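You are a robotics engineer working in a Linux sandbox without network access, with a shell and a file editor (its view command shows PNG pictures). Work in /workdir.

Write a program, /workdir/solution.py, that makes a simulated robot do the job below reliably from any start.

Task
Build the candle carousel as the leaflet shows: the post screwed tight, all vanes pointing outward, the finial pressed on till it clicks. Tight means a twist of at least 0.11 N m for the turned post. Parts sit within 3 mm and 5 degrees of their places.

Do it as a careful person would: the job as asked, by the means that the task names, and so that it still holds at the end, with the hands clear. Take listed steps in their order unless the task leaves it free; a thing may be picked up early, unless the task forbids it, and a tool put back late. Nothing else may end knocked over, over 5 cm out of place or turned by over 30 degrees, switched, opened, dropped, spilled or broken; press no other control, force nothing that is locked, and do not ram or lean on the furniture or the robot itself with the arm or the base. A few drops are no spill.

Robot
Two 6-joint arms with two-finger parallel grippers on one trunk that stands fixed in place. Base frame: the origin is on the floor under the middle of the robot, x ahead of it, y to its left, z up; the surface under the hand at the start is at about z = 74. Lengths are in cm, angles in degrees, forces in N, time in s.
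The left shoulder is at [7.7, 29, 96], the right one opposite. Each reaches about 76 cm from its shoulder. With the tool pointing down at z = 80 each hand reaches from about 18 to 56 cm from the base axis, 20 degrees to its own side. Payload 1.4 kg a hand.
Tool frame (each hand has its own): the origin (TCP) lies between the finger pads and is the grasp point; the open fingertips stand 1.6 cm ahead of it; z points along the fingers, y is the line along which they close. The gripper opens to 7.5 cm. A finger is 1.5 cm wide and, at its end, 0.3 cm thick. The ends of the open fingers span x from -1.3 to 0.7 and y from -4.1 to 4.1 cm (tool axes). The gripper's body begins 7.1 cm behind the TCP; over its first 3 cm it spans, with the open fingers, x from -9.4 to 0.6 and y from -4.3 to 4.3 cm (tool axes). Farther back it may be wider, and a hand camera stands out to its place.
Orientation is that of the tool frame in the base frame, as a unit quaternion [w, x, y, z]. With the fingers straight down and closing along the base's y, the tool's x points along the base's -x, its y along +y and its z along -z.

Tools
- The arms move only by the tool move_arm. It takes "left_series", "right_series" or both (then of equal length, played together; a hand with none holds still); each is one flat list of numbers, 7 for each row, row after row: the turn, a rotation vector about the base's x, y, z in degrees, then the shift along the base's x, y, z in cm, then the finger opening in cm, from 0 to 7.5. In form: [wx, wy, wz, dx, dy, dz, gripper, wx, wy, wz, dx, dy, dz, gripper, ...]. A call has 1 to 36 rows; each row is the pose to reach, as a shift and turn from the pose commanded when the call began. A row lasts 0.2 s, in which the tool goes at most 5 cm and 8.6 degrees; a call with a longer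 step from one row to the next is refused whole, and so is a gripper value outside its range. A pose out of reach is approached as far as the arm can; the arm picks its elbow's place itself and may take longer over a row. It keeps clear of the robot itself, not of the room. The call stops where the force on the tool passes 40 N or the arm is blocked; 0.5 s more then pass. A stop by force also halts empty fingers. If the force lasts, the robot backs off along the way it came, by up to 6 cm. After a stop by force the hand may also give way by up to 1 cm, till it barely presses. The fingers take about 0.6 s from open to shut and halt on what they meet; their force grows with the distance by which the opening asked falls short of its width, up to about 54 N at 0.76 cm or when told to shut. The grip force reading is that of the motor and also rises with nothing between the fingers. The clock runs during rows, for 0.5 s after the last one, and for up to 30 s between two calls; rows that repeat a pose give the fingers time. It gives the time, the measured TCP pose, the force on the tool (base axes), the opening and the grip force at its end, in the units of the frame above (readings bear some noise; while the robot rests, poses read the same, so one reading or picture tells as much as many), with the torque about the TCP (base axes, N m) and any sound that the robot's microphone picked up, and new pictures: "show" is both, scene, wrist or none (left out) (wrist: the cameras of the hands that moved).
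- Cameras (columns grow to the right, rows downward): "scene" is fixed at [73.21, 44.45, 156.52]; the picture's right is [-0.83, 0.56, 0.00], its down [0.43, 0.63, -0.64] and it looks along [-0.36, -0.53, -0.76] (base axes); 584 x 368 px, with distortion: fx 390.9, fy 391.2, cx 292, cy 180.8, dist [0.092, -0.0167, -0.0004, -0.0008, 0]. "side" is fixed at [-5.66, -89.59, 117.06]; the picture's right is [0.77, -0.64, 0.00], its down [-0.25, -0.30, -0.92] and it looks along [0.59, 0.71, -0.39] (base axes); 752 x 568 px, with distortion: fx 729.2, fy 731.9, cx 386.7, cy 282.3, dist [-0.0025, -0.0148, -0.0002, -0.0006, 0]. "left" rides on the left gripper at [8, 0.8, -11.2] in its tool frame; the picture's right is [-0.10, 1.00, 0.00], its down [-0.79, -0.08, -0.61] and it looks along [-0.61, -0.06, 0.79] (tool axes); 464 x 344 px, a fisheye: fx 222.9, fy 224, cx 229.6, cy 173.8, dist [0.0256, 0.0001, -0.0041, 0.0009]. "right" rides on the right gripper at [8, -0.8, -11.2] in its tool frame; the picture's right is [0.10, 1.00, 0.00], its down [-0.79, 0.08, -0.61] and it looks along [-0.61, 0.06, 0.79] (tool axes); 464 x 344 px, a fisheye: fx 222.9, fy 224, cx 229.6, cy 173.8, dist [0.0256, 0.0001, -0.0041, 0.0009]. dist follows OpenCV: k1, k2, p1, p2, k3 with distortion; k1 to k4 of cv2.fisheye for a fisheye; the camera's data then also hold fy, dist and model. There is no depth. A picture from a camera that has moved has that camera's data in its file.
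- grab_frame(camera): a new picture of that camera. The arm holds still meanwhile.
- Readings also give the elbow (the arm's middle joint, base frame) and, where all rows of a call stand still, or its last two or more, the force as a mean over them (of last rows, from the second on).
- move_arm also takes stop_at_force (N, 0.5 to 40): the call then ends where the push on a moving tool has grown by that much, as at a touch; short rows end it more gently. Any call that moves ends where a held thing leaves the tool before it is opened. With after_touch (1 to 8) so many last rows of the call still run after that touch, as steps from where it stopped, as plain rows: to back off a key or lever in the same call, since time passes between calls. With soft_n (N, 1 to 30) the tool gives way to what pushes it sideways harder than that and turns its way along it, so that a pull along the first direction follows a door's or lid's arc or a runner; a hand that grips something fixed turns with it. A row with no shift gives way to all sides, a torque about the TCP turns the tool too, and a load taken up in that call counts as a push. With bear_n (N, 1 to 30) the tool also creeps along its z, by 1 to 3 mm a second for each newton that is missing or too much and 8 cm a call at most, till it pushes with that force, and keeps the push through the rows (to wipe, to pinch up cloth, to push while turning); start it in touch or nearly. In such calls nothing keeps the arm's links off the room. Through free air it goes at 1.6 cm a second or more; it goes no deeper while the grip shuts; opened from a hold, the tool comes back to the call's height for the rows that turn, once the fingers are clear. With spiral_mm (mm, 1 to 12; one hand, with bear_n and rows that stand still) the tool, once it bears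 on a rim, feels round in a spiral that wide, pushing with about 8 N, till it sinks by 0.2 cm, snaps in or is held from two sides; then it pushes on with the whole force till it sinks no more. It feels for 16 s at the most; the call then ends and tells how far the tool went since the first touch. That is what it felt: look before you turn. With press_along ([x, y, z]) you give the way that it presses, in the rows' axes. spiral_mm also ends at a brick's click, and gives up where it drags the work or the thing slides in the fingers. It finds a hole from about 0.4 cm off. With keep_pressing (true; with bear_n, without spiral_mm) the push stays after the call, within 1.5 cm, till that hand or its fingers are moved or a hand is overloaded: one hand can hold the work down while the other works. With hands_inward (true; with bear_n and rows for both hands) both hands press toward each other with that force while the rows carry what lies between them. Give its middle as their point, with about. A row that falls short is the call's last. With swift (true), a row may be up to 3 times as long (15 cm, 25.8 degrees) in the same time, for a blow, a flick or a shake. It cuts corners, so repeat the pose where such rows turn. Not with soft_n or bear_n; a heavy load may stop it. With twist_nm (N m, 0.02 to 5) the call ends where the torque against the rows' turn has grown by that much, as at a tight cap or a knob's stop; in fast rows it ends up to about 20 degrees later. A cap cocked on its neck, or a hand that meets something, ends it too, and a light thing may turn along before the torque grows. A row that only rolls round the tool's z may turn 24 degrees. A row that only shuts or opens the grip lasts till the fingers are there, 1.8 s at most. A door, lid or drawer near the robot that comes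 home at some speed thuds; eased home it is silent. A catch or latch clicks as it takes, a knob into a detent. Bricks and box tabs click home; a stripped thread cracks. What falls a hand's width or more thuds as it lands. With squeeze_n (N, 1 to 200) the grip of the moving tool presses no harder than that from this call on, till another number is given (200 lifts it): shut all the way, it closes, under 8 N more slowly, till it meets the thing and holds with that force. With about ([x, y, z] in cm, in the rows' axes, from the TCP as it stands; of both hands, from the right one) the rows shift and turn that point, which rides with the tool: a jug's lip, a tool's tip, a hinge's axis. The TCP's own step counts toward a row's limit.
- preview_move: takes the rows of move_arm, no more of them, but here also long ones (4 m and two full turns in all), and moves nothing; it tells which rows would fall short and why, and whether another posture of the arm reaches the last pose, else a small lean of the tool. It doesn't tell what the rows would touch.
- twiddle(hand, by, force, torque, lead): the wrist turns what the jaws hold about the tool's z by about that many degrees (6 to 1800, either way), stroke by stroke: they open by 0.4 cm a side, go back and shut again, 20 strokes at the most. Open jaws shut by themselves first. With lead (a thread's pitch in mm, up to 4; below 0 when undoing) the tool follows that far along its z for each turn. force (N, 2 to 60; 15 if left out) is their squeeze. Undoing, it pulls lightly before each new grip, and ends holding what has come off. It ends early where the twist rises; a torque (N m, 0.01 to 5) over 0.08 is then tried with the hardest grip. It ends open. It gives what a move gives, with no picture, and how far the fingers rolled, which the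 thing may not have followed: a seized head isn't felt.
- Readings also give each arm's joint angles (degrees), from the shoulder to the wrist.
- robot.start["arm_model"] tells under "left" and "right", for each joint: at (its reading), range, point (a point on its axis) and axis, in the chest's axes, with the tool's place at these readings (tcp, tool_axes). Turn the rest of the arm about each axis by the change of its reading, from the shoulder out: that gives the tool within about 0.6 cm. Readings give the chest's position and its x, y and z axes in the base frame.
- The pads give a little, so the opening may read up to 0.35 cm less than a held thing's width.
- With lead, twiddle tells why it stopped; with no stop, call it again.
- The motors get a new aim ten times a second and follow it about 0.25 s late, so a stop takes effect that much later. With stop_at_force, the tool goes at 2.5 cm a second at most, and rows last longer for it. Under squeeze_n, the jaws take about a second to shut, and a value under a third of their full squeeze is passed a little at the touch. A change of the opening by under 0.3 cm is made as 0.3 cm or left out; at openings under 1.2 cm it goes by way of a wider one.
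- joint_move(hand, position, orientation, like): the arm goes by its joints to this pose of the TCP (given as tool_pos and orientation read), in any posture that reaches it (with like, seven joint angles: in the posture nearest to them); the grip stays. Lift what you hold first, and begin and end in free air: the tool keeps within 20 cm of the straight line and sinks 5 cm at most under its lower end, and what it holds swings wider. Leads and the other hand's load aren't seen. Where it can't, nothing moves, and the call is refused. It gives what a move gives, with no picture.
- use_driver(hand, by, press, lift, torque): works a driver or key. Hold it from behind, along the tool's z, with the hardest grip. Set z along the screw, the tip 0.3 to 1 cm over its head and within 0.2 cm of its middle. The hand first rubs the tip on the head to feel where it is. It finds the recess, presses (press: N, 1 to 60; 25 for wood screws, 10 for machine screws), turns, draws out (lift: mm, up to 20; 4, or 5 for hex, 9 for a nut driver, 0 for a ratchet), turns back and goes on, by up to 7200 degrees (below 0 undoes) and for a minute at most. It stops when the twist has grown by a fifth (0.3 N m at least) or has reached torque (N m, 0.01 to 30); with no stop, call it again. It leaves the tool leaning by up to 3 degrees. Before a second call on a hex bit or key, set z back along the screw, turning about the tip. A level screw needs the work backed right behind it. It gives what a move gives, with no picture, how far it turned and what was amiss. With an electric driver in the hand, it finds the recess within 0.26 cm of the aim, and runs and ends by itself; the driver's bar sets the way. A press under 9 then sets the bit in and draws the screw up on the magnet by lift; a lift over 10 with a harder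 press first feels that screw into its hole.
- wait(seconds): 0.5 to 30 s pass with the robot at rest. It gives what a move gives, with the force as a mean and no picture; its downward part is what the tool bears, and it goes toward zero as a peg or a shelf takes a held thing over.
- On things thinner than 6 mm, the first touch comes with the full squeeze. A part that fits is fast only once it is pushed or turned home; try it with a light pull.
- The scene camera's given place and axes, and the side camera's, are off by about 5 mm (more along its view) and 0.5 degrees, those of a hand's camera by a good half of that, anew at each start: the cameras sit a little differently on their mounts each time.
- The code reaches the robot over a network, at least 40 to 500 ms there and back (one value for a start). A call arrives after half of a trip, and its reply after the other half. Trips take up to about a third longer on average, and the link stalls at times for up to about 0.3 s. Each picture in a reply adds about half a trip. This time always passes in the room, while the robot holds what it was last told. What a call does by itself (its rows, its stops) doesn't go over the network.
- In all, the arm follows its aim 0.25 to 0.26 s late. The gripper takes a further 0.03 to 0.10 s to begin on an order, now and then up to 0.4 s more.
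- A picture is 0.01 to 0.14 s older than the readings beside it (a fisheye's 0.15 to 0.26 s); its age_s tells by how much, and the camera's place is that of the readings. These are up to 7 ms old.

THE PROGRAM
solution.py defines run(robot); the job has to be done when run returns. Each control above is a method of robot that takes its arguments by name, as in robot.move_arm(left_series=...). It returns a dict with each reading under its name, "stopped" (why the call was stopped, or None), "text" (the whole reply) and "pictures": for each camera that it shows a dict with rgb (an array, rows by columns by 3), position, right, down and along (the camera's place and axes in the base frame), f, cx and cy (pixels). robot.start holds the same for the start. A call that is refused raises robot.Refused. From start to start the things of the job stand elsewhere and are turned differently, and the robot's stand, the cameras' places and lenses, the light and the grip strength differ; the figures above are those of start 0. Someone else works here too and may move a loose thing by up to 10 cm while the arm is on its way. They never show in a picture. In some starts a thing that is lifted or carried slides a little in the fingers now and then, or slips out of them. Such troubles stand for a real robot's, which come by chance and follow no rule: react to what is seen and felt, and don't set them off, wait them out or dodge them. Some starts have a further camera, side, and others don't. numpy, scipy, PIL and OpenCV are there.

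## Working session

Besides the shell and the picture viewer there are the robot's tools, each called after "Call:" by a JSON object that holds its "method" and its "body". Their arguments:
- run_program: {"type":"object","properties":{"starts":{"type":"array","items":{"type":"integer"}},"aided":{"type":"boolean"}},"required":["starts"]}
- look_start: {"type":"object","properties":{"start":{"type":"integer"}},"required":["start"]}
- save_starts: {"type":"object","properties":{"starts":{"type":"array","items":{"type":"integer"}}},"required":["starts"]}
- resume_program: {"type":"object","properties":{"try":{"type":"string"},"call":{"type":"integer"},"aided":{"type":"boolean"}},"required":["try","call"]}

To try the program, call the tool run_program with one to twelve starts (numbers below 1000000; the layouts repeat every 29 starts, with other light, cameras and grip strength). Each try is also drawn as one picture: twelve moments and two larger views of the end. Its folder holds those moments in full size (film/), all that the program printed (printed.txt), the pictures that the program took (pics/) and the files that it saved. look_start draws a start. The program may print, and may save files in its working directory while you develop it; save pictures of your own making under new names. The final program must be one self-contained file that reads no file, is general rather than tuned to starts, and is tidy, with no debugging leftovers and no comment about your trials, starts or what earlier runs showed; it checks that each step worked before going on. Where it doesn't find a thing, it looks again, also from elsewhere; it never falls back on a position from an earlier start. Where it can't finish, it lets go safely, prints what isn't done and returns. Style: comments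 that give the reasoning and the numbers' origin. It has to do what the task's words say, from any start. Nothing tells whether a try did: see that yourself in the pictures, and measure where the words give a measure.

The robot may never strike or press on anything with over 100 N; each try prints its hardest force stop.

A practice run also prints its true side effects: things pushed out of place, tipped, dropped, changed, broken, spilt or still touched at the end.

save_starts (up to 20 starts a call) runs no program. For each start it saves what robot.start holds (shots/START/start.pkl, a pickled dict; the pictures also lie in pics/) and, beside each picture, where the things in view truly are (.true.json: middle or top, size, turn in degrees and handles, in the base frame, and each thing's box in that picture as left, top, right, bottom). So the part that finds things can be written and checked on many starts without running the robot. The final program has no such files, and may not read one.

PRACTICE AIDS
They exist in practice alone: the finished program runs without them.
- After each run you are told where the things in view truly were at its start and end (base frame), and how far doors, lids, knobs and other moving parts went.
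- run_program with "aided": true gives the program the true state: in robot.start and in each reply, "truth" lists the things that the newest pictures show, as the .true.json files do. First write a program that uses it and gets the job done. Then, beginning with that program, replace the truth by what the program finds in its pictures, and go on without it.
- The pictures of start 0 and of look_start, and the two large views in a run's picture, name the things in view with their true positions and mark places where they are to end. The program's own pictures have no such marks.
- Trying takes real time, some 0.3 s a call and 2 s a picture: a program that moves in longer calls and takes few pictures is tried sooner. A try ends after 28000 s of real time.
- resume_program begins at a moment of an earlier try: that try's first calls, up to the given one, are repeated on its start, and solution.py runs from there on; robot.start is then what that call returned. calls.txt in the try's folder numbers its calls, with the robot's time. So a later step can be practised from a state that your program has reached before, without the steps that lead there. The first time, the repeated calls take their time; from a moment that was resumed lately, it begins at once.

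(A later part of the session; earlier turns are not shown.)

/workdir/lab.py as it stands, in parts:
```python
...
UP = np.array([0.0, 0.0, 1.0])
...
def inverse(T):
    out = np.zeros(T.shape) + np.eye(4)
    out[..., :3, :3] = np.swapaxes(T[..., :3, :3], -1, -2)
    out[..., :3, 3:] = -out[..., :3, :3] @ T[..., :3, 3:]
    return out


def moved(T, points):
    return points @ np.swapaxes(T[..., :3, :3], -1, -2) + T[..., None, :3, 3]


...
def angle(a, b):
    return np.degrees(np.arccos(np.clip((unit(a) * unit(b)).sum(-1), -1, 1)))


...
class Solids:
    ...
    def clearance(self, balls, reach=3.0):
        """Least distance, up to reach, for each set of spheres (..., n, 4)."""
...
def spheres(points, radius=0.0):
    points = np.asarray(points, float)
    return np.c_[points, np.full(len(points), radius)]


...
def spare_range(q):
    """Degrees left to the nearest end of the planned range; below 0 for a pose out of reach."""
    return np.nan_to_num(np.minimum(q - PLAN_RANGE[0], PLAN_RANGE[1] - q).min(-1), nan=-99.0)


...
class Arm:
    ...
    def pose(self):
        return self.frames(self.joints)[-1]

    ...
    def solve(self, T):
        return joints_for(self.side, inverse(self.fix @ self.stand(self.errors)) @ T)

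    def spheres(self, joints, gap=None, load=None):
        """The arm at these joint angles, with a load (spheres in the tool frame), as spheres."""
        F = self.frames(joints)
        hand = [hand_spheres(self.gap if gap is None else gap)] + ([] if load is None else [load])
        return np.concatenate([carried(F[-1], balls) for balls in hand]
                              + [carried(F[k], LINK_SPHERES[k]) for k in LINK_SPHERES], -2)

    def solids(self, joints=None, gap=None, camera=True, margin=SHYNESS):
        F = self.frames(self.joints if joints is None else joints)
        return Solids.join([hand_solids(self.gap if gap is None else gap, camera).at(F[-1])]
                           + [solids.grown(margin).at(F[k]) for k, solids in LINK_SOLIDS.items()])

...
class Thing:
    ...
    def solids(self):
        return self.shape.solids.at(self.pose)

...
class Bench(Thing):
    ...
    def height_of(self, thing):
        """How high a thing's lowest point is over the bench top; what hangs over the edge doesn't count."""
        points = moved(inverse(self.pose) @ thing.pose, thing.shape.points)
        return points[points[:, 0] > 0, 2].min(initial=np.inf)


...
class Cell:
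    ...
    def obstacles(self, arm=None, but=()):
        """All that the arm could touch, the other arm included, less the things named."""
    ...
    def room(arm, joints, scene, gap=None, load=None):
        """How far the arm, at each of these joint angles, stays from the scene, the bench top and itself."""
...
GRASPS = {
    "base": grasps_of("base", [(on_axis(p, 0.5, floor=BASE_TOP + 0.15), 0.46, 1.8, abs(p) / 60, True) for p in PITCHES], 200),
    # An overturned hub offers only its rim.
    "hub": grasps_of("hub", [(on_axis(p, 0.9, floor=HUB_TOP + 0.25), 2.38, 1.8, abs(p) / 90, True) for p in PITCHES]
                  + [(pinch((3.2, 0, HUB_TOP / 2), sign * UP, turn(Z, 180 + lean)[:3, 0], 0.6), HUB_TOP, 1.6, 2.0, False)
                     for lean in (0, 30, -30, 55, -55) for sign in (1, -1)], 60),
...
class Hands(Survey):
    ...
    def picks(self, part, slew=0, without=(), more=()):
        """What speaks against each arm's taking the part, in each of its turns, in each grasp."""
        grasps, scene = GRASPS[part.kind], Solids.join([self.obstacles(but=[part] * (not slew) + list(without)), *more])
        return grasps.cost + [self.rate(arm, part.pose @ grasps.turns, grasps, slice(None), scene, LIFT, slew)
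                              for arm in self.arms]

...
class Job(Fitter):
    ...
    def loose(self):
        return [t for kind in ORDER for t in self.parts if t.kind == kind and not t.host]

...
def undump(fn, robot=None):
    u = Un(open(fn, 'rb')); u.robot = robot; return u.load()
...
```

```bash
cd /workdir && cat src/40_shapes.py && cat src/70_survey.py
```

```text
# ---------------------------------------------------------------------------------------------
# The parts' shapes. Their sizes were measured by fitting these models to many calibrated pictures.
# ---------------------------------------------------------------------------------------------

SMOOTH, CREASE, RIM = range(3)      # a smooth edge shows only as an outline; a rim is a hole's


class Shape:
    """Edges to look for in pictures, convex solids, and points on the skin."""

    def __init__(self, spacing=0.3):
        self.spacing, self.edges, self.clouds = spacing, [], []

    def edge(self, points, along, face, other_face, sharp):
        self.edges.append(np.hstack(np.broadcast_arrays(points, along, face, other_face)
                                    + (np.full((len(points), 1), sharp),)))

    def ring(self, centre, radius, face, other_face, sharp):
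        """A circle round z; its two faces' normals are given as (outward, upward)."""
        out = circle(1, 0, max(12, int(2 * np.pi * radius / self.spacing)), 0.5)
        self.edge(centre + radius * out, np.cross(UP, out), face[0] * out + face[1] * UP,
                  other_face[0] * out + other_face[1] * UP, sharp)
        return self

    def turned(self, *profile):
        """A body of revolution from its (radius, z) profile, bottom to top."""
        profile = np.array(profile, float)
        rise = np.diff(profile, axis=0)
        face = unit(np.c_[rise[:, 1], -rise[:, 0]])
        for k in range(1, len(rise)):
            self.ring(profile[k, 1] * UP, profile[k, 0], face[k - 1], face[k], int(face[k - 1] @ face[k] < 0.7))
        for k in np.flatnonzero(rise[:, 1] > 0.01):
            count = max(1, int(norm(rise[k]) / self.spacing))
            for part in (np.arange(count) + 0.5) / count:
                self.edge(circle(*(profile[k] + part * rise[k]), 32), circle(*unit(rise[k]), 32),
                          circle(*face[k], 32, -0.5), circle(*face[k], 32, 0.5), SMOOTH)
            self.clouds.append(np.vstack([circle(*profile[k]), circle(*profile[k + 1])]))
        return self

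    def prism(self, corners, z0, z1, T=np.eye(4)):
        """A convex outline, counter-clockwise, raised from z0 to z1 and then moved by T."""
        corners = np.c_[corners, np.zeros(len(corners))] @ T[:3, :3].T + T[:3, 3]
        up, sides = T[:3, 2], np.roll(corners, -1, 0) - corners
        faces, thick = unit(np.cross(sides, up)), z1 - z0 > 0.5
        for k, side in enumerate(sides):
            count = max(2, int(norm(side) / self.spacing))
            line = corners[k] + (np.arange(count)[:, None] + 0.5) / count * side
            self.edge(line + z0 * up, unit(side), faces[k], -up, int(thick))
            self.edge(line + z1 * up, unit(side), faces[k], up, int(thick))
            if thick:
                heights = z0 + (np.arange(4)[:, None] + 0.5) / 4 * (z1 - z0)
                self.edge(corners[k] + heights * up, up, faces[k - 1], faces[k], CREASE)
        self.clouds.append(np.vstack([corners + z0 * up, corners + z1 * up]))
        return self

    def block(self, half_x, half_y, z0, z1, T=np.eye(4)):
        return self.prism([(-half_x, -half_y), (half_x, -half_y), (half_x, half_y), (-half_x, half_y)], z0, z1, T)

    def round_holes(self, poses, radius):
        for T in poses:
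            self.ring(T[:3, 3], radius, (0, 1), (-1, 0), RIM)
        return self

    def square_holes(self, poses, half):
        for T in (poses[:, None] @ turn(Z, [0, 90, 180, 270])).reshape(-1, 4, 4):
            self.edge(moved(T, box((half,), (-half / 2, 0, half / 2), (0,))), T[:3, 1], UP, -T[:3, 0], RIM)
        return self

    def done(self, steel_from=np.inf):
        edges = np.vstack(self.edges)
        self.points, self.along, self.face, self.other_face = np.split(edges[:, :12], 4, axis=1)
        self.sharp = edges[:, 12].astype(int)
        self.solids = Solids.around(*self.clouds)
        _, one_per_cell = np.unique(np.round(self.points / 0.6), axis=0, return_index=True)
        self.skin = spheres(self.points[one_per_cell])
        self.middle = (self.points.min(0) + self.points.max(0)) / 2
        self.size = norm(self.points - self.middle).max()
        halo = self.points + 0.8 * unit(self.face + self.other_face)
        self.halo = spread(halo[self.solids.clearance(spheres(halo)[:, None]) > 0.55], 50)
        self.marks = spread(self.points[self.points[:, 2] < steel_from], 40)     # steel mirrors the mat
        return self


BASE_TOP, STUD_TOP, POST_SHOULDER, POST_TIP = 1.7, 3.0, 14.17, 16.76
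HUB_TOP, HUB_BOSS, HUB_PIN, PEG = 1.8, 3.9, 4.75, 1.43
DISH, CUP_FLOOR, CUP_TOP = 1.12, 1.4, 3.25
BASE_HOLES = turn(Z, 45 + 90 * np.arange(4)) @ shift(7.2, 0, BASE_TOP)
HUB_HOLES = turn(Z, 60 * np.arange(6)) @ shift(3.1, 0, HUB_TOP)
DROOP = shift(z=0.1) @ turn(Y, 2.7)     # how a vane rests in its hole
# A vane's origin is the top of its peg, its x runs along the blade, which is pitched about x.
BLADE = shift(z=0.83) @ turn(X, 31.5)
BLADE_OUTLINE = [(0.69, -0.52), (6.58, -2.07), (7.77, -1.48), (8.27, 0), (7.77, 1.48), (6.58, 2.07), (0.69, 0.52)]
# The bench's origin is the middle of its front edge. Three racks are screwed to it.
BENCH_DEPTH, BENCH_HALF_WIDTH = 66.9, 64.8
RACKS = ((shift(10.8, -28.8), 1.8, 15.0, 2.1), (shift(10.8, 28.8), 2.0, 13.5, 1.5), (shift(19.8, 28.8), 1.8, 13.5, 2.1))
VANE_RACK_HOLES = shift(10.8, -28.8 + 5.2 * (np.arange(6) - 2.5), 2.1)
SOCKET_RACK_HOLES = shift(10.8, 28.8 + 7.2 * (np.arange(4) - 1.5), 1.5)
TAPER_RACK_SEATS = shift(19.81, 28.79 + 7.21 * (np.arange(4) - 1.5), 0.6)
# What must only be kept clear of: the goods along the bench's back, the walls behind and left of
# it, and the leaflet, which leans back on a stand (its origin is the middle of its foot).
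WALLS = Solids.around(box((54, 70), (-70, 70), (0, 13)), box((BENCH_DEPTH, 90), (-80, 80), (0, 90)),
                      box((-40, 90), (BENCH_HALF_WIDTH + 3, 90), (0, 90)))
LEAFLET_HALF_WIDTH = 21.2
LEAFLET = Solids.around(np.vstack([box((0, 20.6), (-21.5, 21.5), (0,)), box((16.3,), (-21.5, 21.5), (28,))]))


def bench_shape():
    shape = Shape(0.7)
    for T, half_x, half_y, height in RACKS:
        shape.block(half_x, half_y, 0, height, T)
    front = box((0,), np.linspace(-60, 60, 100), (0,))
    shape.edge(front, np.eye(3)[Y], UP, unit([0.01, 0, -1]), SMOOTH)
    return shape.square_holes(VANE_RACK_HOLES, 0.54).round_holes(SOCKET_RACK_HOLES, 1.02).done()


SHAPES = {
    "bench": bench_shape(),
    "base": Shape(0.5).turned((0, 0), (9.5, 0), (9.5, BASE_TOP), (0, BASE_TOP))
                      .turned((0.23, BASE_TOP), (0.23, STUD_TOP), (0, STUD_TOP)).round_holes(BASE_HOLES, 0.92).done(1.8),
    "hub": Shape().turned((0, 0), (4.2, 0), (4.2, HUB_TOP), (1.19, HUB_TOP), (1.19, HUB_BOSS), (0.38, HUB_BOSS),
                          (0.38, HUB_PIN), (0, HUB_PIN)).square_holes(HUB_HOLES, 0.54).done(),
    "post": Shape().turned((0, 0), (2.09, 0), (2.09, 1.42), (0.88, 3.01), (1.31, 4.93), (1.32, 11.15), (0.99, 12.33),
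                           (1.07, 13.4), (0.23, POST_SHOULDER), (0.22, POST_TIP), (0, POST_TIP)).done(14),
    "vane": Shape().block(0.69, 0.59, 0, 1.72).block(0.47, 0.47, -PEG, 0).prism(BLADE_OUTLINE, -0.1, 0.1, BLADE).done(),
    "socket": Shape().turned((0, 0), (0.85, 0), (0.85, DISH), (1.75, DISH), (1.87, 1.32), (0.88, 1.2), (0.88, 3.05),
                             (0.93, CUP_TOP), (0, CUP_TOP)).round_holes([shift(z=CUP_TOP)], 0.78).done(),
    "taper": Shape().turned((0, 0), (0.68, 0), (0.68, 5.55), (0.47, 6.4), (0.12, 6.75), (0, 6.75)).done(),
    "finial": Shape().turned((0, 0), (1.05, 0), (1.1, 0.8), (1.14, 1.5), (0.93, 2.3), (0.52, 3.3), (0.06, 4.0),
                             (0, 4.0)).done(),
}
COUNTS = {"base": 1, "hub": 1, "post": 1, "taper": 4, "socket": 4, "finial": 1, "vane": 6}
# How parts come to lie on the bench top, as the pictures show them.
LIES = {"vane": shift(z=0.69) @ turn(Y, -8) @ turn(X, -82.5), "post": shift(z=2.08) @ turn(Y, 95),
        "finial": shift(z=1.45) @ turn(Y, 101), "taper": shift(z=0.68) @ turn(Y, 90)}
# Halfway stops for righting what has been overturned. The hub is let go aslant, and falls flat.
TIPPED = {"socket": (shift(z=0.67) @ turn(Y, 52), shift(z=2.25) @ turn(Y, 116)), "hub": (shift(z=2.3) @ turn(Y, 33),)}


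# Doubts about a pose: tilts and turn in degrees, shifts in cm. In a grip (tool axes) the pads
# settle one shift and two turns; the rest can slide.
STANDING, LYING = np.array([0.03, 0.03, 8, 0.5, 0.5, 0.004]), np.array([6, 6, 8, 0.5, 0.5, 0.3])
GRIPPED, GAUGED = np.array([0.8, 6, 0.8, 0.25, 0.012, 0.25]), np.array([0.2, 0.3, 0.2, 0.01, 0.005, 0.01])
CARRIED = np.array([0.8, 1, 0.8, 0.05, 0.012, 0.05])    # for the hand's own camera, which sees no depth
SEATED = np.array([0.6, 0.6, 0.6, 0.06, 0.06, 0.06])


class Thing:
    def __init__(self, kind, pose):
        self.kind, self.shape, self.pose = kind, SHAPES[kind], pose
        self.in_hand = None     # its pose in the tool frame while a hand holds it
        self.host, self.seat = None, None   # what it is fitted to, and its pose in that one's frame
        self.anchor = None      # where a grip, seat or rack should have it; repeated fits can't stray from that
        self.tries = 0          # how often handling it has failed

    @property
    def middle(self):
        return moved(self.pose, self.shape.middle[None])[0]

    @property
    def tilt(self):
        return angle(self.pose[:3, 2], UP)

    @property
    def doubt(self):
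        """How far it may be from where it is thought to be, as six spreads (see adjust)."""
        if self.in_hand is not None:       # the finial is round both ways, so the pads don't square it up
            return GRIPPED * ((8, 1, 8, 1, 2, 1) if self.kind == "finial" else 1)
        if self.host or self.anchor is not None:       # the hub is free to spin, and vanes rattle
            return SEATED * {"hub": (2, 2, 12, 1, 1, 1), "vane": (3, 3, 3, 2, 2, 2)}.get(self.kind, (2, 2, 2, 1.5, 1.5, 1))
        return STANDING if self.tilt < 1 and abs(self.pose[2, 3] - TABLE) < 0.1 else LYING

    def other_guesses(self):
        """Where else it may have got to, each as a list of (thing, attribute, value)."""
        if self.in_hand is not None:        # swung about the pads' middle, or slid between them
            slid = [shift(x, 0, 1 + z) @ turn(Y, swing) @ shift(z=-1) @ self.in_hand for swing in (0, 12, -12, 25, -25)
                    for x, z in ((0, 0), (0.5, 0), (-0.5, 0), (0, 0.5), (0, 1.0))]
            return [[(self, "in_hand", T), (self, "anchor", T)] for T in slid]
        if self.host:
            return [[(hub, "seat", hub.seat @ turn(Z, spin))] for hub in self.line() if hub.kind == "hub"
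                    for spin in (3, -3, 7, -7, 12, -12, 18, -18, 26, -26)]
        middle = shift(*self.middle)
        return [[(self, "pose", shift(x, y) @ middle @ turn(Z, yaw) @ inverse(middle) @ self.pose)]
                for x, y, yaw in zip(*grid((-1, 0, 1), (-1, 0, 1), (-12, 12))) if self.anchor is None]

    def solids(self):
        return self.shape.solids.at(self.pose)

    def line(self):
        """Itself, what it is fitted to, and so on down."""
        return [self] + (self.host.line() if self.host else [])


class Bench(Thing):
    leaflet = None      # its pose in the bench's frame

    def furniture(self):
        return Solids.join([WALLS, LEAFLET.at(self.leaflet)]).at(self.pose)

    def height_of(self, thing):
        """How high a thing's lowest point is over the bench top; what hangs over the edge doesn't count."""
        points = moved(inverse(self.pose) @ thing.pose, thing.shape.points)
        return points[points[:, 0] > 0, 2].min(initial=np.inf)


def carry_along(things):
    """Let fitted parts follow their hosts."""
    for thing in sorted(things, key=lambda t: len(t.line())):
        if thing.host:
            thing.pose = thing.host.pose @ thing.seat


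# ---------------------------------------------------------------------------------------------
# The survey: find the bench, calibrate the arms on it, then find the parts.
# ---------------------------------------------------------------------------------------------

def find_bench(views):
    """The bench's pose to a cm or two, from its racks against the mat, in uncalibrated pictures."""
    xs, ys = np.arange(5, 80, 0.5), np.arange(-80, 80, 0.5)
    px, py = np.meshgrid(np.arange(-3, 26, 0.5), np.arange(-48, 48, 0.5), indexing="ij")
    outside = np.min([np.maximum(np.abs(px - T[0, 3]) - half_x, np.abs(py - T[1, 3]) - half_y)
                      for T, half_x, half_y, _ in RACKS], 0)
    wood, mat = (outside < 0) | (px < -1), ((outside > 1) & (outside < 4)) | ((px > 1.5) & (px < 4))
    pattern = (wood / wood.sum() - mat / mat.sum()).astype(np.float32)
    total = 0
    for view in views:
        rgb, seen = view.colours(box(xs, ys, (TABLE + 1,)))
        plan = (seen * np.where(is_mat(rgb), -1, 1)).reshape(len(xs), len(ys)).astype(np.float32)
        total = total + cv2.dilate(cv2.matchTemplate(plan, pattern, cv2.TM_CCORR), np.ones((5, 5)))
    i, j = np.unravel_index(np.argmax(cv2.GaussianBlur(total, (0, 0), 2)), total.shape)
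    return shift(xs[i] - px[0, 0], ys[j] - py[0, 0], TABLE)


def find_leaflet(views, bench):
    """The leaflet's pose on the bench: the straight foot of a wide patch where no picture shows mat."""
    low, step = np.array([15, -75]), 0.5
    xs, ys = np.arange(low[0], 75, step), np.arange(low[1], 75, step)
    looks = [view.colours(moved(bench.pose, box(xs, ys, (0,)))) for view in views]
    mat = np.minimum(sum(seen & is_mat(rgb) for rgb, seen in looks) / 2, 1).reshape(len(xs), len(ys))
    along, ends = np.linspace(-19, 19, 13), np.array([-1, 1])
    inside = np.vstack([box((0.5, 2), along, (0,)), box((1, 2.5, 4), (LEAFLET_HALF_WIDTH - 0.8) * ends, (0,))])
    outside = np.vstack([box((-0.5, -2), along, (0,)), box((1, 2.5, 4), (LEAFLET_HALF_WIDTH + 0.8) * ends, (0,))])
    best = (-np.inf, None)
    for yaw in range(-25, 26):
        poses = shift(*grid(np.arange(32, 52, step), np.arange(-40, 40, step))) @ turn(Z, yaw)
        cells = np.rint((moved(poses, np.vstack([inside, outside]))[..., :2] - low) / step).astype(int)
        score = mat[cells[..., 0], cells[..., 1]] @ np.repeat([-1, 1], len(inside))
        best = max(best, (score.max(), poses[np.argmax(score)]), key=lambda pair: pair[0])
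    return best[1]


def swing_onto(view, bench):
    """Turn an uncalibrated camera, by up to 8 degrees each way, till the racks' outline has mat outside it."""
    P, uv, normal, outer = view.outline(bench, bench.solids())
    if outer.sum() < 20:
        return
    P, normal = P[outer], normal[outer]
    # The bench's front edge is the one outline that has its mat on the inside.
    sign = np.where(moved(inverse(bench.pose) @ view.pose, P)[:, 0] < 1, -1, 1)
    across = 4 * unit(view.slopes(P, normal)) * (sign * norm(P) / view.focal[0])[:, None]
    mat = cv2.GaussianBlur(is_mat(view.image.astype(np.float32)).astype(np.float32), (0, 0), 2)
    turns = np.stack(grid(np.arange(-7, 7.1), np.arange(-7, 7.1), np.arange(-8, 8.1, 2), 0, 0, 0), -1)
    sides = []
    for side in (P + across, P - across):
        uv = view.project(moved(motion(-turns), side[::2])).astype(np.float32)
        sides.append(cv2.remap(mat, uv[..., 0], uv[..., 1], cv2.INTER_NEAREST, borderMode=cv2.BORDER_REPLICATE))
    view.slip = turns[np.argmax((sides[0] - sides[1]).mean(1) - 0.001 * (turns ** 2).sum(1))]
    view.place()


class Survey(Cell):
    last_seen = None    # where to begin the search for a part that is missing

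    def calibrate(self, reaches, camera_doubt=CAMERA_DOUBT):
        doubts = {self.bench: np.array([1e-3, 1e-3, 0.5, 3, 3, 1e-3])}
        doubts.update({t: t.doubt for t in self.parts})
        adjust(self.views, doubts, self.things(), reaches, beliefs=self.beliefs, camera_doubt=camera_doubt)

    def sweep(self, points, known, count, distance):
        for _ in range(count):
            for arm in self.arms:
                arm.fix = np.eye(4)
                if arm.held is None and self.viewpoint(arm, points, known, distance):
                    self.views.append(self.snap(arm))

    def lock_on(self):
        """Find the bench and calibrate both arms on its racks."""
        for arm in self.arms:
            self.rest(arm)
        self.views = []
        points = box(np.arange(30, 56, 6), np.arange(-54, 55, 6), (TABLE,))
        known = np.zeros((len(points), 3, 3))
        for _ in range(3):
            self.bench = None
            self.sweep(points, known, 4, (24, 32))
            self.beliefs = {arm: seat_from_fingers([v for v in self.views if v.arm is arm]) for arm in self.arms}
            for view in self.views:
                view.arm.errors, view.slip = self.beliefs[view.arm][0].copy(), np.zeros(6)
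                view.place()
            self.bench = Bench("bench", find_bench(self.views))
            for view in self.views:
                swing_onto(view, self.bench)
            for turn_doubt, reach in ((3, 8), (1.5, 6), (0.8, 5), (0.4, 4)):
                self.calibrate([reach] * 2, CAMERA_DOUBT * turn_doubt / CAMERA_DOUBT[0])
            for view in self.views:     # one that locked on wrongly starts afresh from the common fit
                view.slip = np.zeros(6)
            self.calibrate([8, 5, 3, 2])
            shares = [support([v for v in self.views if v.arm is arm], self.bench, self.bench.solids())[0] for arm in self.arms]
            if min(shares) > 0.45:
                self.bench.leaflet = find_leaflet(self.views, self.bench)
                return
        self.bench = None
        raise Failed("the bench with its racks was not found")

    def bench_points(self, spacing, z=1.0):
        """Points over the bench that an arm can reach."""
        points = moved(self.bench.pose, box(np.arange(0, 58, spacing), np.arange(-63, 64, spacing), (z,)))
        near = cdist(points[:, :2], [(6, 30), (6, -30)]).min(1) < 76
        return points[near & (self.bench.furniture().clearance(spheres(points)[:, None]) > 0)]

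    def missing(self):
        return [kind for kind, count in COUNTS.items() if sum(t.kind == kind for t in self.parts) < count]

    def search(self, centre=None, radius=14):
        """Look for the missing parts round a place, or all over the bench."""
        low, high = self.bench.pose[:2, 3] + (-9, -BENCH_HALF_WIDTH), self.bench.pose[:2, 3] + (55, BENCH_HALF_WIDTH)
        points = self.bench_points(6 if centre is None else 3)
        if centre is not None:
            low, high = np.maximum(low, centre[:2] - radius - 6), np.minimum(high, centre[:2] + radius + 6)
            points = points[np.argsort(norm(points[:, :2] - centre[:2]))[:int(radius ** 2 / 3)]]
        # Till they are found, the whole layer that they may fill is kept clear of.
        height = 8.5 if "taper" in self.missing() else 5.5
        if "base" in self.missing():
            height = max([height] + [t.middle[2] + t.shape.size - t.line()[-1].pose[2, 3] for t in self.parts if t.host])
        self.clutter = Solids.around(box(*zip(low, high), (TABLE, TABLE + height)))
        known, first = np.zeros((len(points), 3, 3)), not self.parts
        if first:
            known = self.in_sight(np.array([view.pose for view in self.views]), points).sum(0)
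        else:
            self.views = []
        try:
            self.sweep(points, known, (7 if centre is None else 4), np.add((12, 22), max(height, 4 + 4 * (centre is None))))
        finally:
            self.clutter = Solids.around()
        return self.make_out(low, high, first)

    def make_out(self, low, high, first):
        """Find parts in the views. Those that show clearly serve as marks to place the cameras better
        for the rest. Returns places that are worth a closer look."""
        hints = []
        for least in (0.58, 0.54, 0.48):
            if first:
                self.calibrate([8, 5, 3, 2])
            for view in self.views * (not first):
                adjust([view], {}, self.things(), [5, 3, 2], self.things())
            if not self.missing():
                break
            found, hints = find_parts(self.views, self.bench, [t for t in self.parts if t.in_hand is None], low, high, least)
            for thing, seat in product(found, self.bench.pose @ TAPER_RACK_SEATS):
                if thing.kind == "taper" and thing.tilt < 6 and norm(thing.middle - seat[:3, 3] - thing.shape.middle) < 0.6:
                    thing.pose = thing.anchor = seat    # the rack tells its place better than the pictures do
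            self.parts += found
            trace("found", len(found), [(t.kind, np.round(t.middle, 1), round(t.tilt)) for t in found[:3]], "missing", self.missing(), np.round(hints[:3]).tolist())
        return hints

    def recover(self, centre=None):
        """Find whatever is missing: near where it was, then anywhere, then where something seemed to be."""
        places = [] if centre is None else [centre]
        for _ in range(6):
            if not self.missing():
                return
            if places:
                centre = places.pop(0)
                places = [place for place in places if norm(place - centre) > 8]
                self.search(centre)
            else:
                places = self.search()[:4]
        if self.missing():
            raise Failed("not found: " + ", ".join(self.missing()))

    def survey(self):
        self.parts = []
        self.lock_on()
        hints = self.search()
        self.last_seen = hints[0] if hints else None
```

```bash
cd /workdir && for s in 19 12; do echo == $s; grep -n "FAILURE" runs/038_start$s/trace.txt | cut -c1-170 | head -30; ls runs/038_start$s/f*.pkl; done; cat t61.py; cat ctx.py
```

```text
== 19
417:[759 1657s] FAILURE Blocked('no way was found to take the vane') choose < fetch < fit < step < work
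458:[832 1823s] FAILURE Failed("the right arm can't reach that far") glide < pick < fetch < fit < step < work
515:[929 2047s] FAILURE Blocked('no way was found to take the vane') choose < fetch < fit < step < work
519:[941 2079s] FAILURE Blocked('no way was found to take the vane') choose < fetch < fit < step < work
523:[954 2113s] FAILURE Blocked('no way was found to take the vane') choose < fetch < fit < step < work
527:[967 2158s] FAILURE Blocked('no way was found to take the vane') choose < fetch < fit < step < work
531:[980 2200s] FAILURE Blocked('no way was found to take the vane') choose < fetch < fit < step < work
535:[992 2231s] FAILURE Blocked('no way was found to take the vane') choose < fetch < fit < step < work
runs/038_start19/f759.pkl
runs/038_start19/f832.pkl
runs/038_start19/f929.pkl
runs/038_start19/f941.pkl
runs/038_start19/f954.pkl
runs/038_start19/f967.pkl
runs/038_start19/f980.pkl
runs/038_start19/f992.pkl
== 12
161:[338 997s] FAILURE Lost('the socket is not where it was') pick < fetch < fit < step < work
171:[379 1079s] FAILURE Lost('the socket is not where it was') pick < fetch < fit < step < work
331:[646 1616s] FAILURE Lost('the hub is not where it was') expect < pick < fetch < fit < step < work
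371:[731 1804s] FAILURE Failed('the right arm has no free way') reach < pick < fetch < fit < step < work
391:[766 1908s] FAILURE Failed('the right arm has no free way') reach < pick < fetch < fit < step < work
431:[827 2034s] FAILURE Blocked('no way was found to take the vane') choose < fetch < fit < step < work
453:[871 2138s] FAILURE Blocked('no way was found to take the vane') choose < fetch < fit < step < work
515:[991 2435s] FAILURE Blocked('no way was found to take the vane') choose < fetch < fit < step < work
519:[1003 2462s] FAILURE Blocked('no way was found to take the vane') choose < fetch < fit < step < work
523:[1017 2495s] FAILURE Blocked('no way was found to take the vane') choose < fetch < fit < step < work
527:[1029 2519s] FAILURE Blocked('no way was found to take the vane') choose < fetch < fit < step < work
529:[1029 2520s] FAILURE Blocked('no way was found to take the vane') choose < fetch < fit < step < work
runs/038_start12/f1003.pkl
runs/038_start12/f1017.pkl
runs/038_start12/f1029.pkl
runs/038_start12/f338.pkl
runs/038_start12/f379.pkl
runs/038_start12/f646.pkl
runs/038_start12/f731.pkl
runs/038_start12/f766.pkl
runs/038_start12/f827.pkl
runs/038_start12/f871.pkl
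runs/038_start12/f991.pkl
from t10 import *
import lab; lab.trace.__class__.__call__=lambda *a:None
# dry run of the plans: choose() for every part, teleporting
for s in map(int,sys.argv[1:]):
    fn=f'v/det{s}.pkl'
    c=undump(fn if os.path.exists(fn) and os.path.getmtime(fn)>time.time()-86400 and True else sorted(glob.glob(f'runs/*_start{s}/survey.pkl'))[-1]); c.__class__=Job; t0=time.time()
    for a in c.arms: a.fix=np.eye(4); a.lead=np.array([-FRICTION,FRICTION])
    for t in c.parts: t.tries=0
    c.clutter=Solids.around(); c.choose_site(); out=[]
    def plan(part,seats,rise,clear=False):
        txt=part.kind[:3]
        for _ in range(5):
            try: (arm,g,tw,slew),rest=c.choose(part,seats,rise,clear)
            except Blocked: c.current=part; dump(c,f'v/blk{s}{part.kind}.pkl'); return txt+f' BLOCKED{np.round(part.middle[:2])}'
            txt+=arm.name[0].upper()+(f'({slew})' if slew else '')
            if rest is None: return txt
            part.pose=rest[0]; part.anchor=None
            if clear: return txt+'~'
        return txt+' LOOP'
    for t in c.parts:
        if t.kind!='base' and norm((moved(t.pose,t.shape.marks)-c.site)[:,:2]).min()<12: out.append(plan(t,c.seats_at_site(t.kind),LIFT,True))
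    b=c.the('base'); out.append(plan(b,c.seats_at_site('base'),LIFT)); b.pose=shift(*c.site)@turn(Z,c.random.uniform(0,90))
    for kind in ORDER:
        if kind=='vane':
            for _ in range(8):
                h=c.hemmed_in()
                if not h: break
                out.append('HEM'+plan(h[0],c.seats_at_site(h[0].kind),LIFT,True)); h[0].tries+='BLOCK' in out[-1]
        for t in sorted([t for t in c.parts if t.kind==kind],key=lambda t:-t.middle[2]):
            pl=c.places(kind) if kind=='post' or c.the('post').host else []
            if not pl: continue
            poses=np.array([h.pose@x for h,x in pl]) if kind!='vane' else c.the('hub').pose@ROUND@HUB_HOLES[0]
            out.append(plan(t,poses,ENTRY[kind]+HOVER)); t.host,t.seat=pl[0]; t.anchor=None; carry_along(c.parts)
    print(s,np.round(c.site[:2]),round(time.time()-t0),' '.join(out),flush=True)
import sys,re
# ctx.py RUN_startS call before after [width]
for a in sys.argv[1:]:
    run,call,b,af,*w=a.split(':'); L=open(f'runs/{run}/trace.txt').read().split('\n')
    ks=[i for i,l in enumerate(L) if (m:=re.match(r'\[(\d+) ',l)) and int(m[1])<=int(call)]; k=ks[-1]
    print('==',run)
    for l in L[max(0,k-int(b)):k+int(af)+1]: print(re.sub(r' +',' ',re.sub(r' \d+s\]',']',l))[:int(w[0]) if w else 150])
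```

View /workdir/runs/038_start19/film.png

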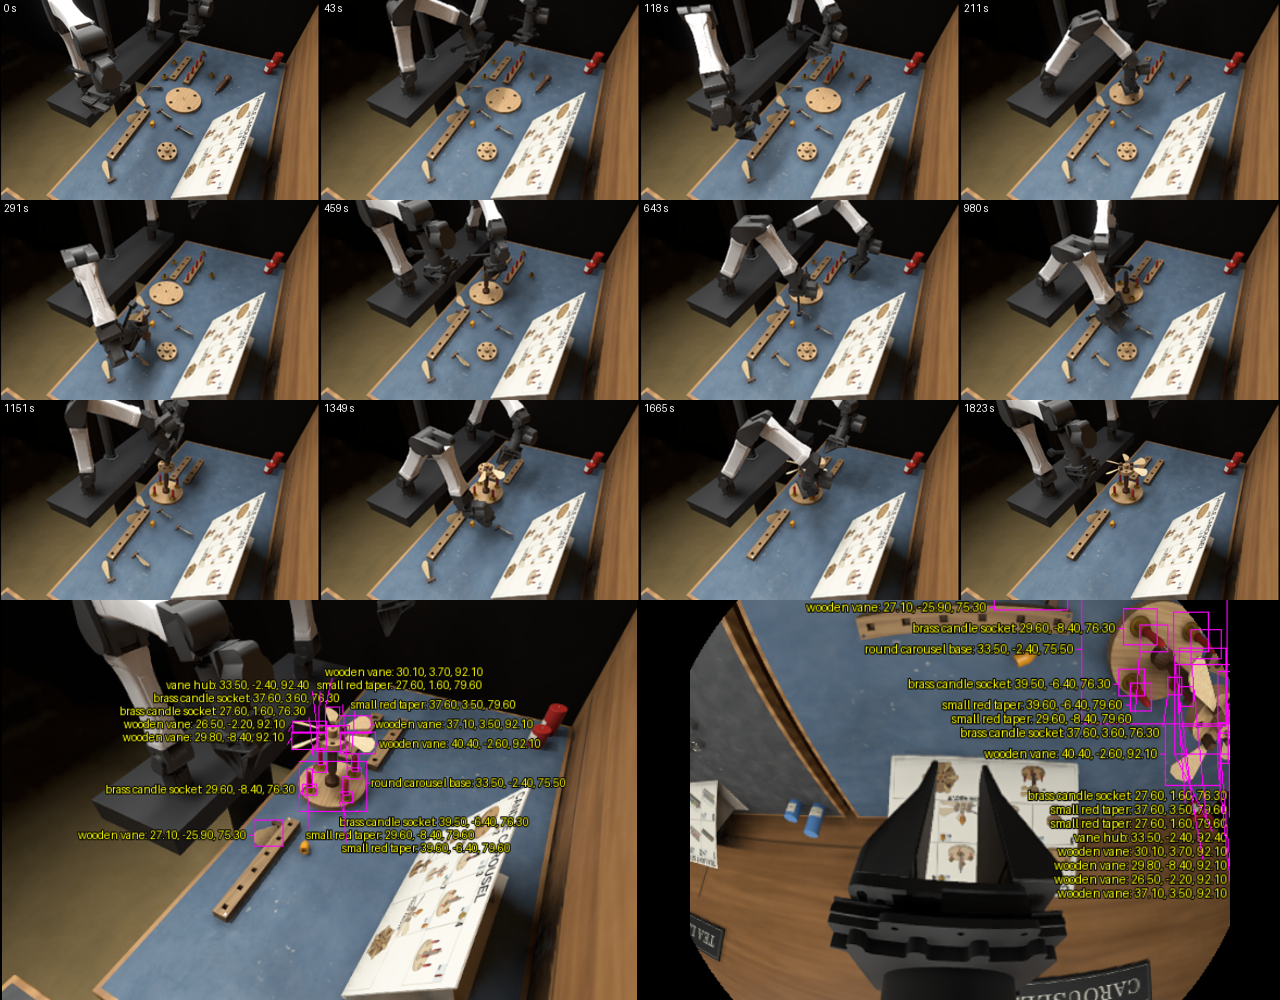

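```bash
cd /workdir && cat > t90.py <<'E'
from lab import *
import sys
for fn in sys.argv[1:]:
    c=undump('runs/'+fn+'.pkl'); p=[t for t in c.loose() if t.kind=='vane']
    p=max(p,key=lambda t:t.tries)
    L=inverse(c.bench.pose)@p.pose
    print(fn,'origin',L[:3,3],'x',L[:3,0],'y',L[:3,1],'z',L[:3,2],'h',c.bench.height_of(p),'base',p.middle)
    print(' clearance to rack', c.bench.solids().clearance(spheres(moved(p.pose,p.shape.points))))
    g=GRASPS['vane']
    for slew in (0,15,-15,30,-30,45,-45):
        pk=c.picks(p,slew); print(' slew',slew,np.isfinite(pk).sum(), np.isfinite(c.picks(p,slew,[c.bench])).sum())
    for arm in c.arms:
        tools=p.pose@g.poses
        J=arm.solve(tools); sp=spare_range(J)
        for k in np.flatnonzero(sp>-5):
            sc=c.obstacles(but=[p])
            r=c.room(arm,J[k:k+1],sc,g.opening[k])[0]; r2=c.room(arm,J[k:k+1],sc,g.width[k]+0.5)[0]
            if r2>-0.4: print('  ',arm.name,k,'w',g.width[k],'spare',round(sp[k]),'room',round(r,2),round(r2,2),'tilt',round(angle(tools[k,:3,2],-UP)),'closing',round(angle(tools[k,:3,1],UP)))
E
OMP_NUM_THREADS=1 python t90.py 038_start19/f992 038_start12/f1029; sed -n 1,132p src/30_arm.py
```

```text
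038_start19/f992 origin [  7.06 -16.41   0.69] x [-0.22 -0.96  0.14] y [ 0.1  -0.16 -0.98] z [ 0.97 -0.21  0.13] h 0.00020946028648316517 base [ 28.52 -25.95  75.25]
 clearance to rack 0.08254923471077191
 slew 0 0 3
 slew 15 0 16
 slew -15 0 4
 slew 30 0 17
 slew -30 0 8
 slew 45 0 12
 slew -45 0 8
038_start12/f1029 origin [ 13.65 -38.02   1.5 ] x [ 0.03  0.99 -0.11] y [-0.99  0.04  0.1 ] z [0.11 0.11 0.99] h -3.774758283725532e-15 base [ 50.18 -39.96  75.34]
 clearance to rack 0.21481867426165024
 slew 0 0 13
 slew 15 0 11
 slew -15 0 23
 slew 30 0 7
 slew -30 0 19
 slew 45 0 7
 slew -45 0 18
   right 1 w 1.18 spare 2 room -0.1 -0.06 tilt 24 closing 84
   right 2 w 1.18 spare 8 room 0.03 0.03 tilt 10 closing 84
   right 3 w 1.18 spare 14 room 0.05 0.04 tilt 9 closing 84
   right 4 w 1.18 spare 19 room -0.07 -0.02 tilt 22 closing 84
   right 5 w 1.18 spare 24 room -0.17 -0.04 tilt 37 closing 84
   right 42 w 0.2 spare 8 room -0.69 -0.33 tilt 58 closing 38
   right 43 w 0.2 spare 13 room -0.42 -0.07 tilt 53 closing 38
   right 44 w 0.2 spare 26 room -0.48 -0.23 tilt 53 closing 38
   right 50 w 1.18 spare 7 room 0.03 0.02 tilt 10 closing 96
   right 51 w 1.18 spare 17 room 0.05 0.05 tilt 9 closing 96
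   right 52 w 1.18 spare 23 room -0.07 -0.02 tilt 22 closing 96
   right 53 w 1.18 spare 26 room -0.14 -0.04 tilt 37 closing 96
   right 93 w 0.2 spare 9 room -0.62 -0.26 tilt 53 closing 142
   right 94 w 0.2 spare 5 room -0.55 -0.21 tilt 53 closing 142


# ---------------------------------------------------------------------------------------------
# One arm: where it truly is, and how to bring it somewhere in spite of its soft, sticky joints.
# ---------------------------------------------------------------------------------------------

# What lies between the motors' readings and the camera, fitted anew at each start: the stand's
# tilt and place, the joints' zeros, their bend per N m, the camera's seat, and the gears' play.
STAND, ZERO, BEND, SEAT, PLAY = (slice(6 * k, 6 * k + 6) for k in range(5))
USUAL_ERRORS = np.r_[np.zeros(12), 0, 0.02, 0.05, 0.6, 0.5, 0, np.zeros(6), -0.15, -0.06, -0.04, -0.12, -0.15, -0.11]
ERROR_SPREAD = np.r_[1.0, 1.2, 0.4, 0.4, 0.4, 0.5, 0.8, 1.2, 1.2, 2, 2, 3, 1e-3, 0.05, 0.08, 0.3, 0.3, 1e-3,
                     0.3, 0.3, 0.3, 0.25, 0.25, 0.4, np.full(6, 0.05)]
# A moving joint trails its aim by about so many degrees, and by more for each N m that it bears.
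FRICTION, LOAD_FRICTION = np.array([0.48, 0.5, 0.52, 1.05, 0.95, 0.75]), np.array([0, 0.115, 0.115, 0, 0, 0])
WAYS = np.array([[-1], [1]])                        # the two ways that a joint turns
STIFFNESS = np.radians([80, 80, 80, 10, 10, 10])    # N m per degree
SHYNESS = 2.2                                       # cm that the robot itself keeps between its links
ROW_CM, ROW_DEGREES, ROWS = 4.8, 8.2, 36            # just inside move_arm's limits


class Arm:
    def __init__(self, name, start):
        self.name, self.side = name, SIDES[name]
        self.errors = USUAL_ERRORS.copy()
        self.mount = inverse(read_pose(start, name)) @ picture_pose(start["pictures"][name])
        self.play = np.zeros(6)
        self.take(start)
        self.aim = self.read.copy()                     # the commanded pose, as joint angles
        self.adrift = False                             # whether that is known only roughly
        self.lead = WAYS * FRICTION                     # aim less reading while moving either way
        self.strain = np.zeros(6)                       # the part of the aim that is there to push
        self.grip = min(self.gap, 7.5)                  # the commanded opening
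        self.fix = np.eye(4)                            # what the last look nearby adds to the model
        self.trail = np.zeros((0, 6))                   # the way by which it came, to leave a tight place
        self.held, self.grasp = None, None              # the part in the hand, and in which grasp
        self.grasp_spoilt = False                       # whether that part has to be taken anew

    def take(self, reply):
        """The pose is read more finely than the joints are, but near full stretch it tells them badly."""
        fine, coarse = joints_for(self.side, read_pose(reply, self.name)), np.delete(reply[self.name + "_joint angles"], 2)
        self.read = fine if np.abs(fine - coarse).max() < 0.4 else coarse
        self.gap = reply[self.name + "_finger_gap"]

    def relax(self):
        self.aim, self.strain = self.read.copy(), np.zeros(6)

    def bent(self, q, play, errors):
        return errors[..., ZERO] + errors[..., BEND] * weight_torques(self.side, q) + errors[..., PLAY] * play

    def stand(self, errors):
        return shift(6, 30 * self.side, 96) @ motion(errors[..., STAND]) @ shift(-6, -30 * self.side, -96)

    def camera_for(self, read, play, errors):
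        tool = self.stand(errors) @ links(self.side, read + self.bent(read, play, errors))[-1]
        return tool @ self.mount @ motion(errors[..., SEAT])

    @property
    def camera(self):
        """The camera's pose in the tool frame."""
        return self.mount @ motion(self.errors[SEAT])

    @property
    def joints(self):
        """The true joint angles. All planning is done in these."""
        return self.read + self.bent(self.read, self.play, self.errors)

    @property
    def pose(self):
        return self.frames(self.joints)[-1]

    def frames(self, joints):
        stand = self.fix @ self.stand(self.errors)
        return [stand @ F for F in links(self.side, joints)]

    def solve(self, T):
        return joints_for(self.side, inverse(self.fix @ self.stand(self.errors)) @ T)

    def spheres(self, joints, gap=None, load=None):
        """The arm at these joint angles, with a load (spheres in the tool frame), as spheres."""
        F = self.frames(joints)
        hand = [hand_spheres(self.gap if gap is None else gap)] + ([] if load is None else [load])
        return np.concatenate([carried(F[-1], balls) for balls in hand]
                              + [carried(F[k], LINK_SPHERES[k]) for k in LINK_SPHERES], -2)

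    def solids(self, joints=None, gap=None, camera=True, margin=SHYNESS):
        F = self.frames(self.joints if joints is None else joints)
        return Solids.join([hand_solids(self.gap if gap is None else gap, camera).at(F[-1])]
                           + [solids.grown(margin).at(F[k]) for k, solids in LINK_SOLIDS.items()])

    def rows(self, aims):
        """Tool poses for these aims, with as many more between them as the row limits ask."""
        aims = np.vstack([self.aim, aims])
        while True:
            T = links(self.side, aims)[-1]
            step = numbers(inverse(T[:-1]) @ T[1:])
            long = np.flatnonzero((norm(step[:, :3]) > ROW_DEGREES) | (norm(step[:, 3:]) > ROW_CM))
            if not len(long):
                return aims[1:]
            aims = np.insert(aims, long + 1, (aims[long] + aims[long + 1]) / 2, axis=0)

    def series(self, aims):
        T, now = links(self.side, aims)[-1], links(self.side, self.aim)[-1]
        rows = np.c_[numbers(T @ inverse(now))[:, :3], T[:, :3, 3] - now[:3, 3], np.full(len(T), self.grip)]
        return {self.name + "_series": rows.ravel().tolist()}

    def strain_for(self, joints, force):
        """How far the aim must lie beyond these joint angles for the tool to push with a force. It
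        isn't along the push: the soft wrist would turn aside."""
        points, axes = joint_axes(self.side, joints)
        lever = links(self.side, joints)[-1][..., None, :3, 3] - points
        return np.cross(axes, lever / 100) @ force * (1 / STIFFNESS + self.errors[BEND])

    def aims_for(self, path):
        """Aims that lead each joint by its friction, in whichever way it has to move.

        Also returns the way (-1, 0, 1) in which each joint moves last, and how far it runs so."""
        aims, way, run = [], np.zeros(6), np.zeros(6)
        at, idle = self.joints, self.aim - self.strain - self.read
        for joints, torques in zip(path, np.abs(weight_torques(self.side, path))):
            step = np.where(np.abs(joints - at) > 0.02, joints - at, 0)
            run = np.where(step * way < 0, 0, run) + np.abs(step)
            way, at = np.where(step != 0, np.sign(step), way), at + step
            lead = np.where(way > 0, self.lead[1], self.lead[0]) + way * LOAD_FRICTION * torques
            # A joint that stuck at its last try needs that lead and more to break away.
            lead = np.where((way * (idle - lead) > 0) & (way * (idle - lead) < 1) & (run < 1), idle, lead)
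            bent = self.bent(at - self.errors[ZERO], np.where(way == 0, self.play, way), self.errors)
            aims.append(np.where(way == 0, self.aim - self.strain, at - bent + lead))
        return np.array(aims), way, run


def picture_pose(picture):
    return frame(np.array(picture["right"], float), picture["along"], np.array(picture["position"], float))
```

View /workdir/runs/038_start12/film.png

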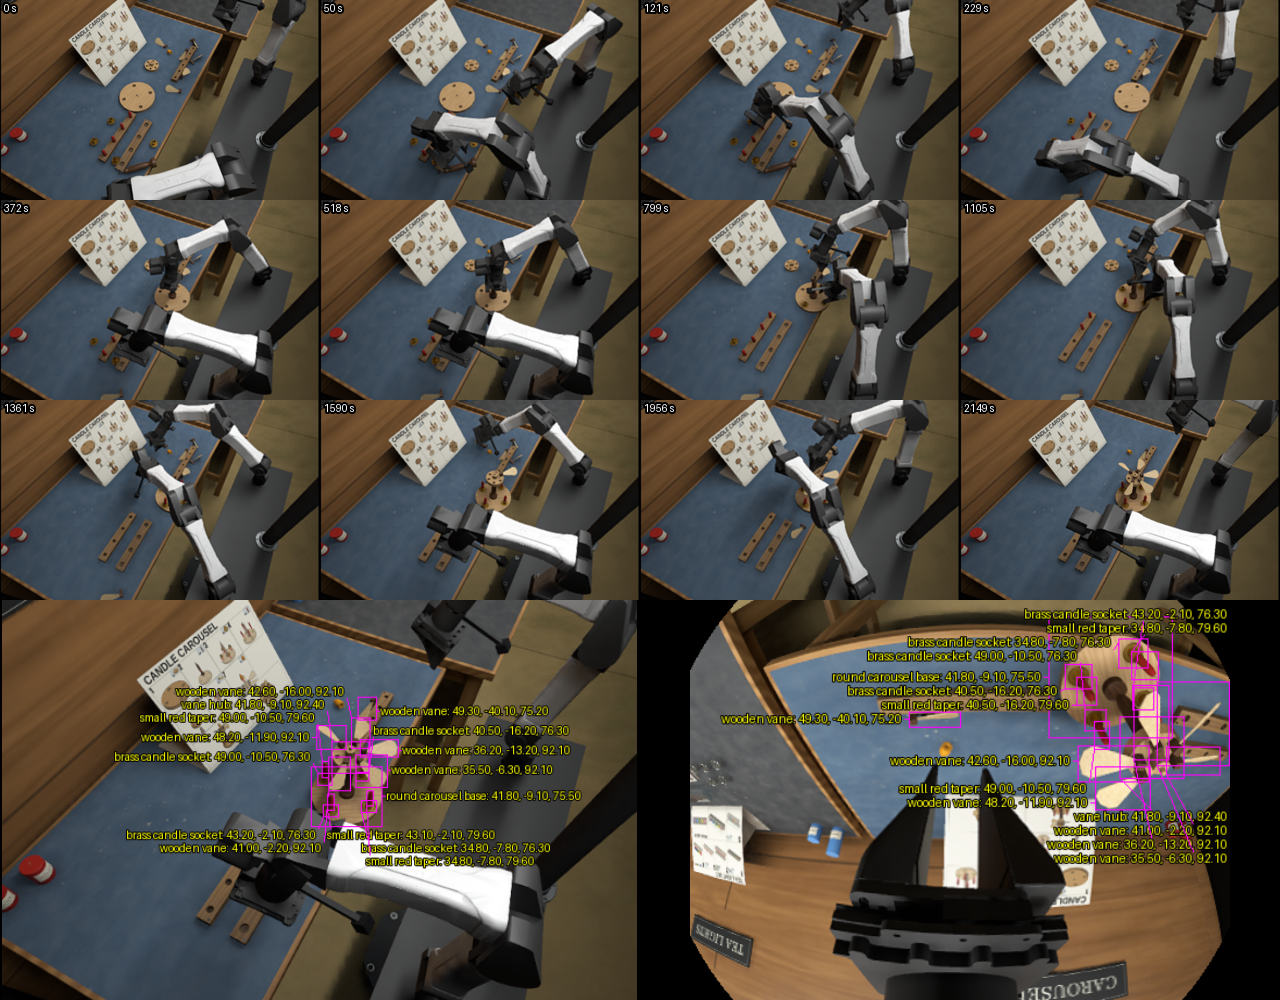

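```bash
cd /workdir && ls runs/038_start16/pics | wc -l; ls runs/038_start16/pics | head -5; ls runs/038_start16/pics | tail -3; cat runs/038_start16/pics/$(ls runs/038_start16/pics | grep json | tail -1) | head -c 700; echo; sed -n 1,75p src/50_vision.py
```

```text
1114
000_left.json
000_left.png
000_right.json
000_right.png
000_scene.json
993_right.png
999_left.json
999_left.png
{"position": [33.53, 13.85, 99.89], "right": [0.5808, 0.7142, -0.3906], "down": [0.2818, 0.2738, 0.9196], "along": [0.7637, -0.6442, -0.0422], "f": 222.9, "cx": 229.6, "cy": 173.8, "fy": 224.0, "dist": [0.0256, 0.0001, -0.0041, 0.0009], "model": "fisheye", "age_s": 0.231}


# ---------------------------------------------------------------------------------------------
# Seeing: the shapes' edges are laid over the hand cameras' pictures and shifted till they fit.
# ---------------------------------------------------------------------------------------------

# How far a camera may be from where the calibrated arm puts it, in degrees and cm.
CAMERA_DOUBT = np.array([0.15, 0.15, 0.15, 0.08, 0.08, 0.08])


class View:
    """One picture of a hand camera, with the state of the robot when it was taken."""

    def __init__(self, picture, arm, other_arm):
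        self.image = cv2.GaussianBlur(np.ascontiguousarray(picture["rgb"][..., :3]), (0, 0), 0.6)
        self.focal = np.array([picture["f"], picture.get("fy", picture["f"])])
        self.centre, self.dist = np.array([picture["cx"], picture["cy"]]), np.array(picture["dist"], float)
        self.arm, self.read, self.play, self.gap = arm, arm.read.copy(), arm.play.copy(), arm.gap
        self.fix, self.slip = arm.fix, np.zeros(6)
        self.place()
        robot = Solids.join([arm.solids(camera=False, margin=0), other_arm.solids(margin=0), TRUNK])
        self.robot = robot.at(inverse(arm.pose @ arm.camera))

    def place(self):
        self.model = self.fix @ self.arm.camera_for(self.read, self.play, self.arm.errors)
        self.pose = self.model @ motion(self.slip)

    def project(self, P):
        """Pixels for points in the camera's frame (OpenCV's fisheye model)."""
        r = np.hypot(P[..., 0], P[..., 1]) + 1e-9
        t = np.arctan2(r, P[..., 2])
        t2, k = np.minimum(t * t, 2.5), self.dist
        bend = t * (1 + t2 * (k[0] + t2 * (k[1] + t2 * (k[2] + t2 * k[3]))))
        return P[..., :2] * (bend / r)[..., None] * self.focal + self.centre

    def framed(self, P, uv, margin=4):
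        """Whether points lie in the picture and in the lens' sharp circle, 66 degrees round."""
        size = np.array(self.image.shape[1::-1])
        return ((uv > margin) & (uv < size - 1 - margin)).all(-1) & (P[..., 2] > (0.39 + margin / 300) * norm(P))

    def sample(self, uv):
        """Colours at pixels (rows, columns, 2)."""
        uv = uv.astype(np.float32)
        return cv2.remap(self.image, uv[..., 0], uv[..., 1], cv2.INTER_LINEAR,
                         borderMode=cv2.BORDER_REPLICATE).astype(np.float32)

    def colours(self, points):
        """The colours at points of the room, and whether each is in the picture, clear of the robot."""
        P = moved(inverse(self.pose), points)
        uv = self.project(P)
        seen = self.framed(P, uv)
        seen[seen] = ~self.robot.hide(P[seen], np.zeros(3))
        pixel = np.where(seen[:, None], uv + 0.5, 0).astype(int)
        return self.image[pixel[:, 1], pixel[:, 0]].astype(np.float32), seen

    def open_mat(self):
        """For each pixel, how many pixels off the nearest one is that doesn't show the mat."""
        rgb = self.image.astype(np.float32)
        mat = cv2.morphologyEx(is_mat(rgb).astype(np.uint8), cv2.MORPH_CLOSE, np.ones((2, 2), np.uint8))
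        # A blade seen edge-on blends with the mat, but shows as a thin line that is warmer.
        mat[cv2.morphologyEx(cv2.GaussianBlur(warmth(rgb), (0, 0), 0.7), cv2.MORPH_TOPHAT, np.ones((5, 5))) > 0.04] = 0
        across, down = np.radians(grid(np.arange(-70, 71, 1.5), np.arange(-54, 55, 1.5)))
        off = np.hypot(across, down)
        rays = 150 * np.c_[np.sinc(off / np.pi) * across, np.sinc(off / np.pi) * down, np.cos(off)]
        for u, v in self.project(rays[self.robot.hide(rays, np.zeros(3))]):    # black plastic can look blue
            cv2.circle(mat, (int(u), int(v)), 9, 0, -1)
        return cv2.distanceTransform(mat, cv2.DIST_L2, 3)

    def outline(self, thing, scene):
        """The thing's visible edges: their points (camera frame), pixels, outward normals, and
        which of them lie on its outline."""
        shape, A = thing.shape, inverse(self.pose) @ thing.pose
        sight = unit(inverse(A)[:3, 3] - shape.points)
        a, b = (sight * shape.face).sum(1), (sight * shape.other_face).sum(1)
        outer = (a * b < 0) & (shape.sharp != RIM)
```

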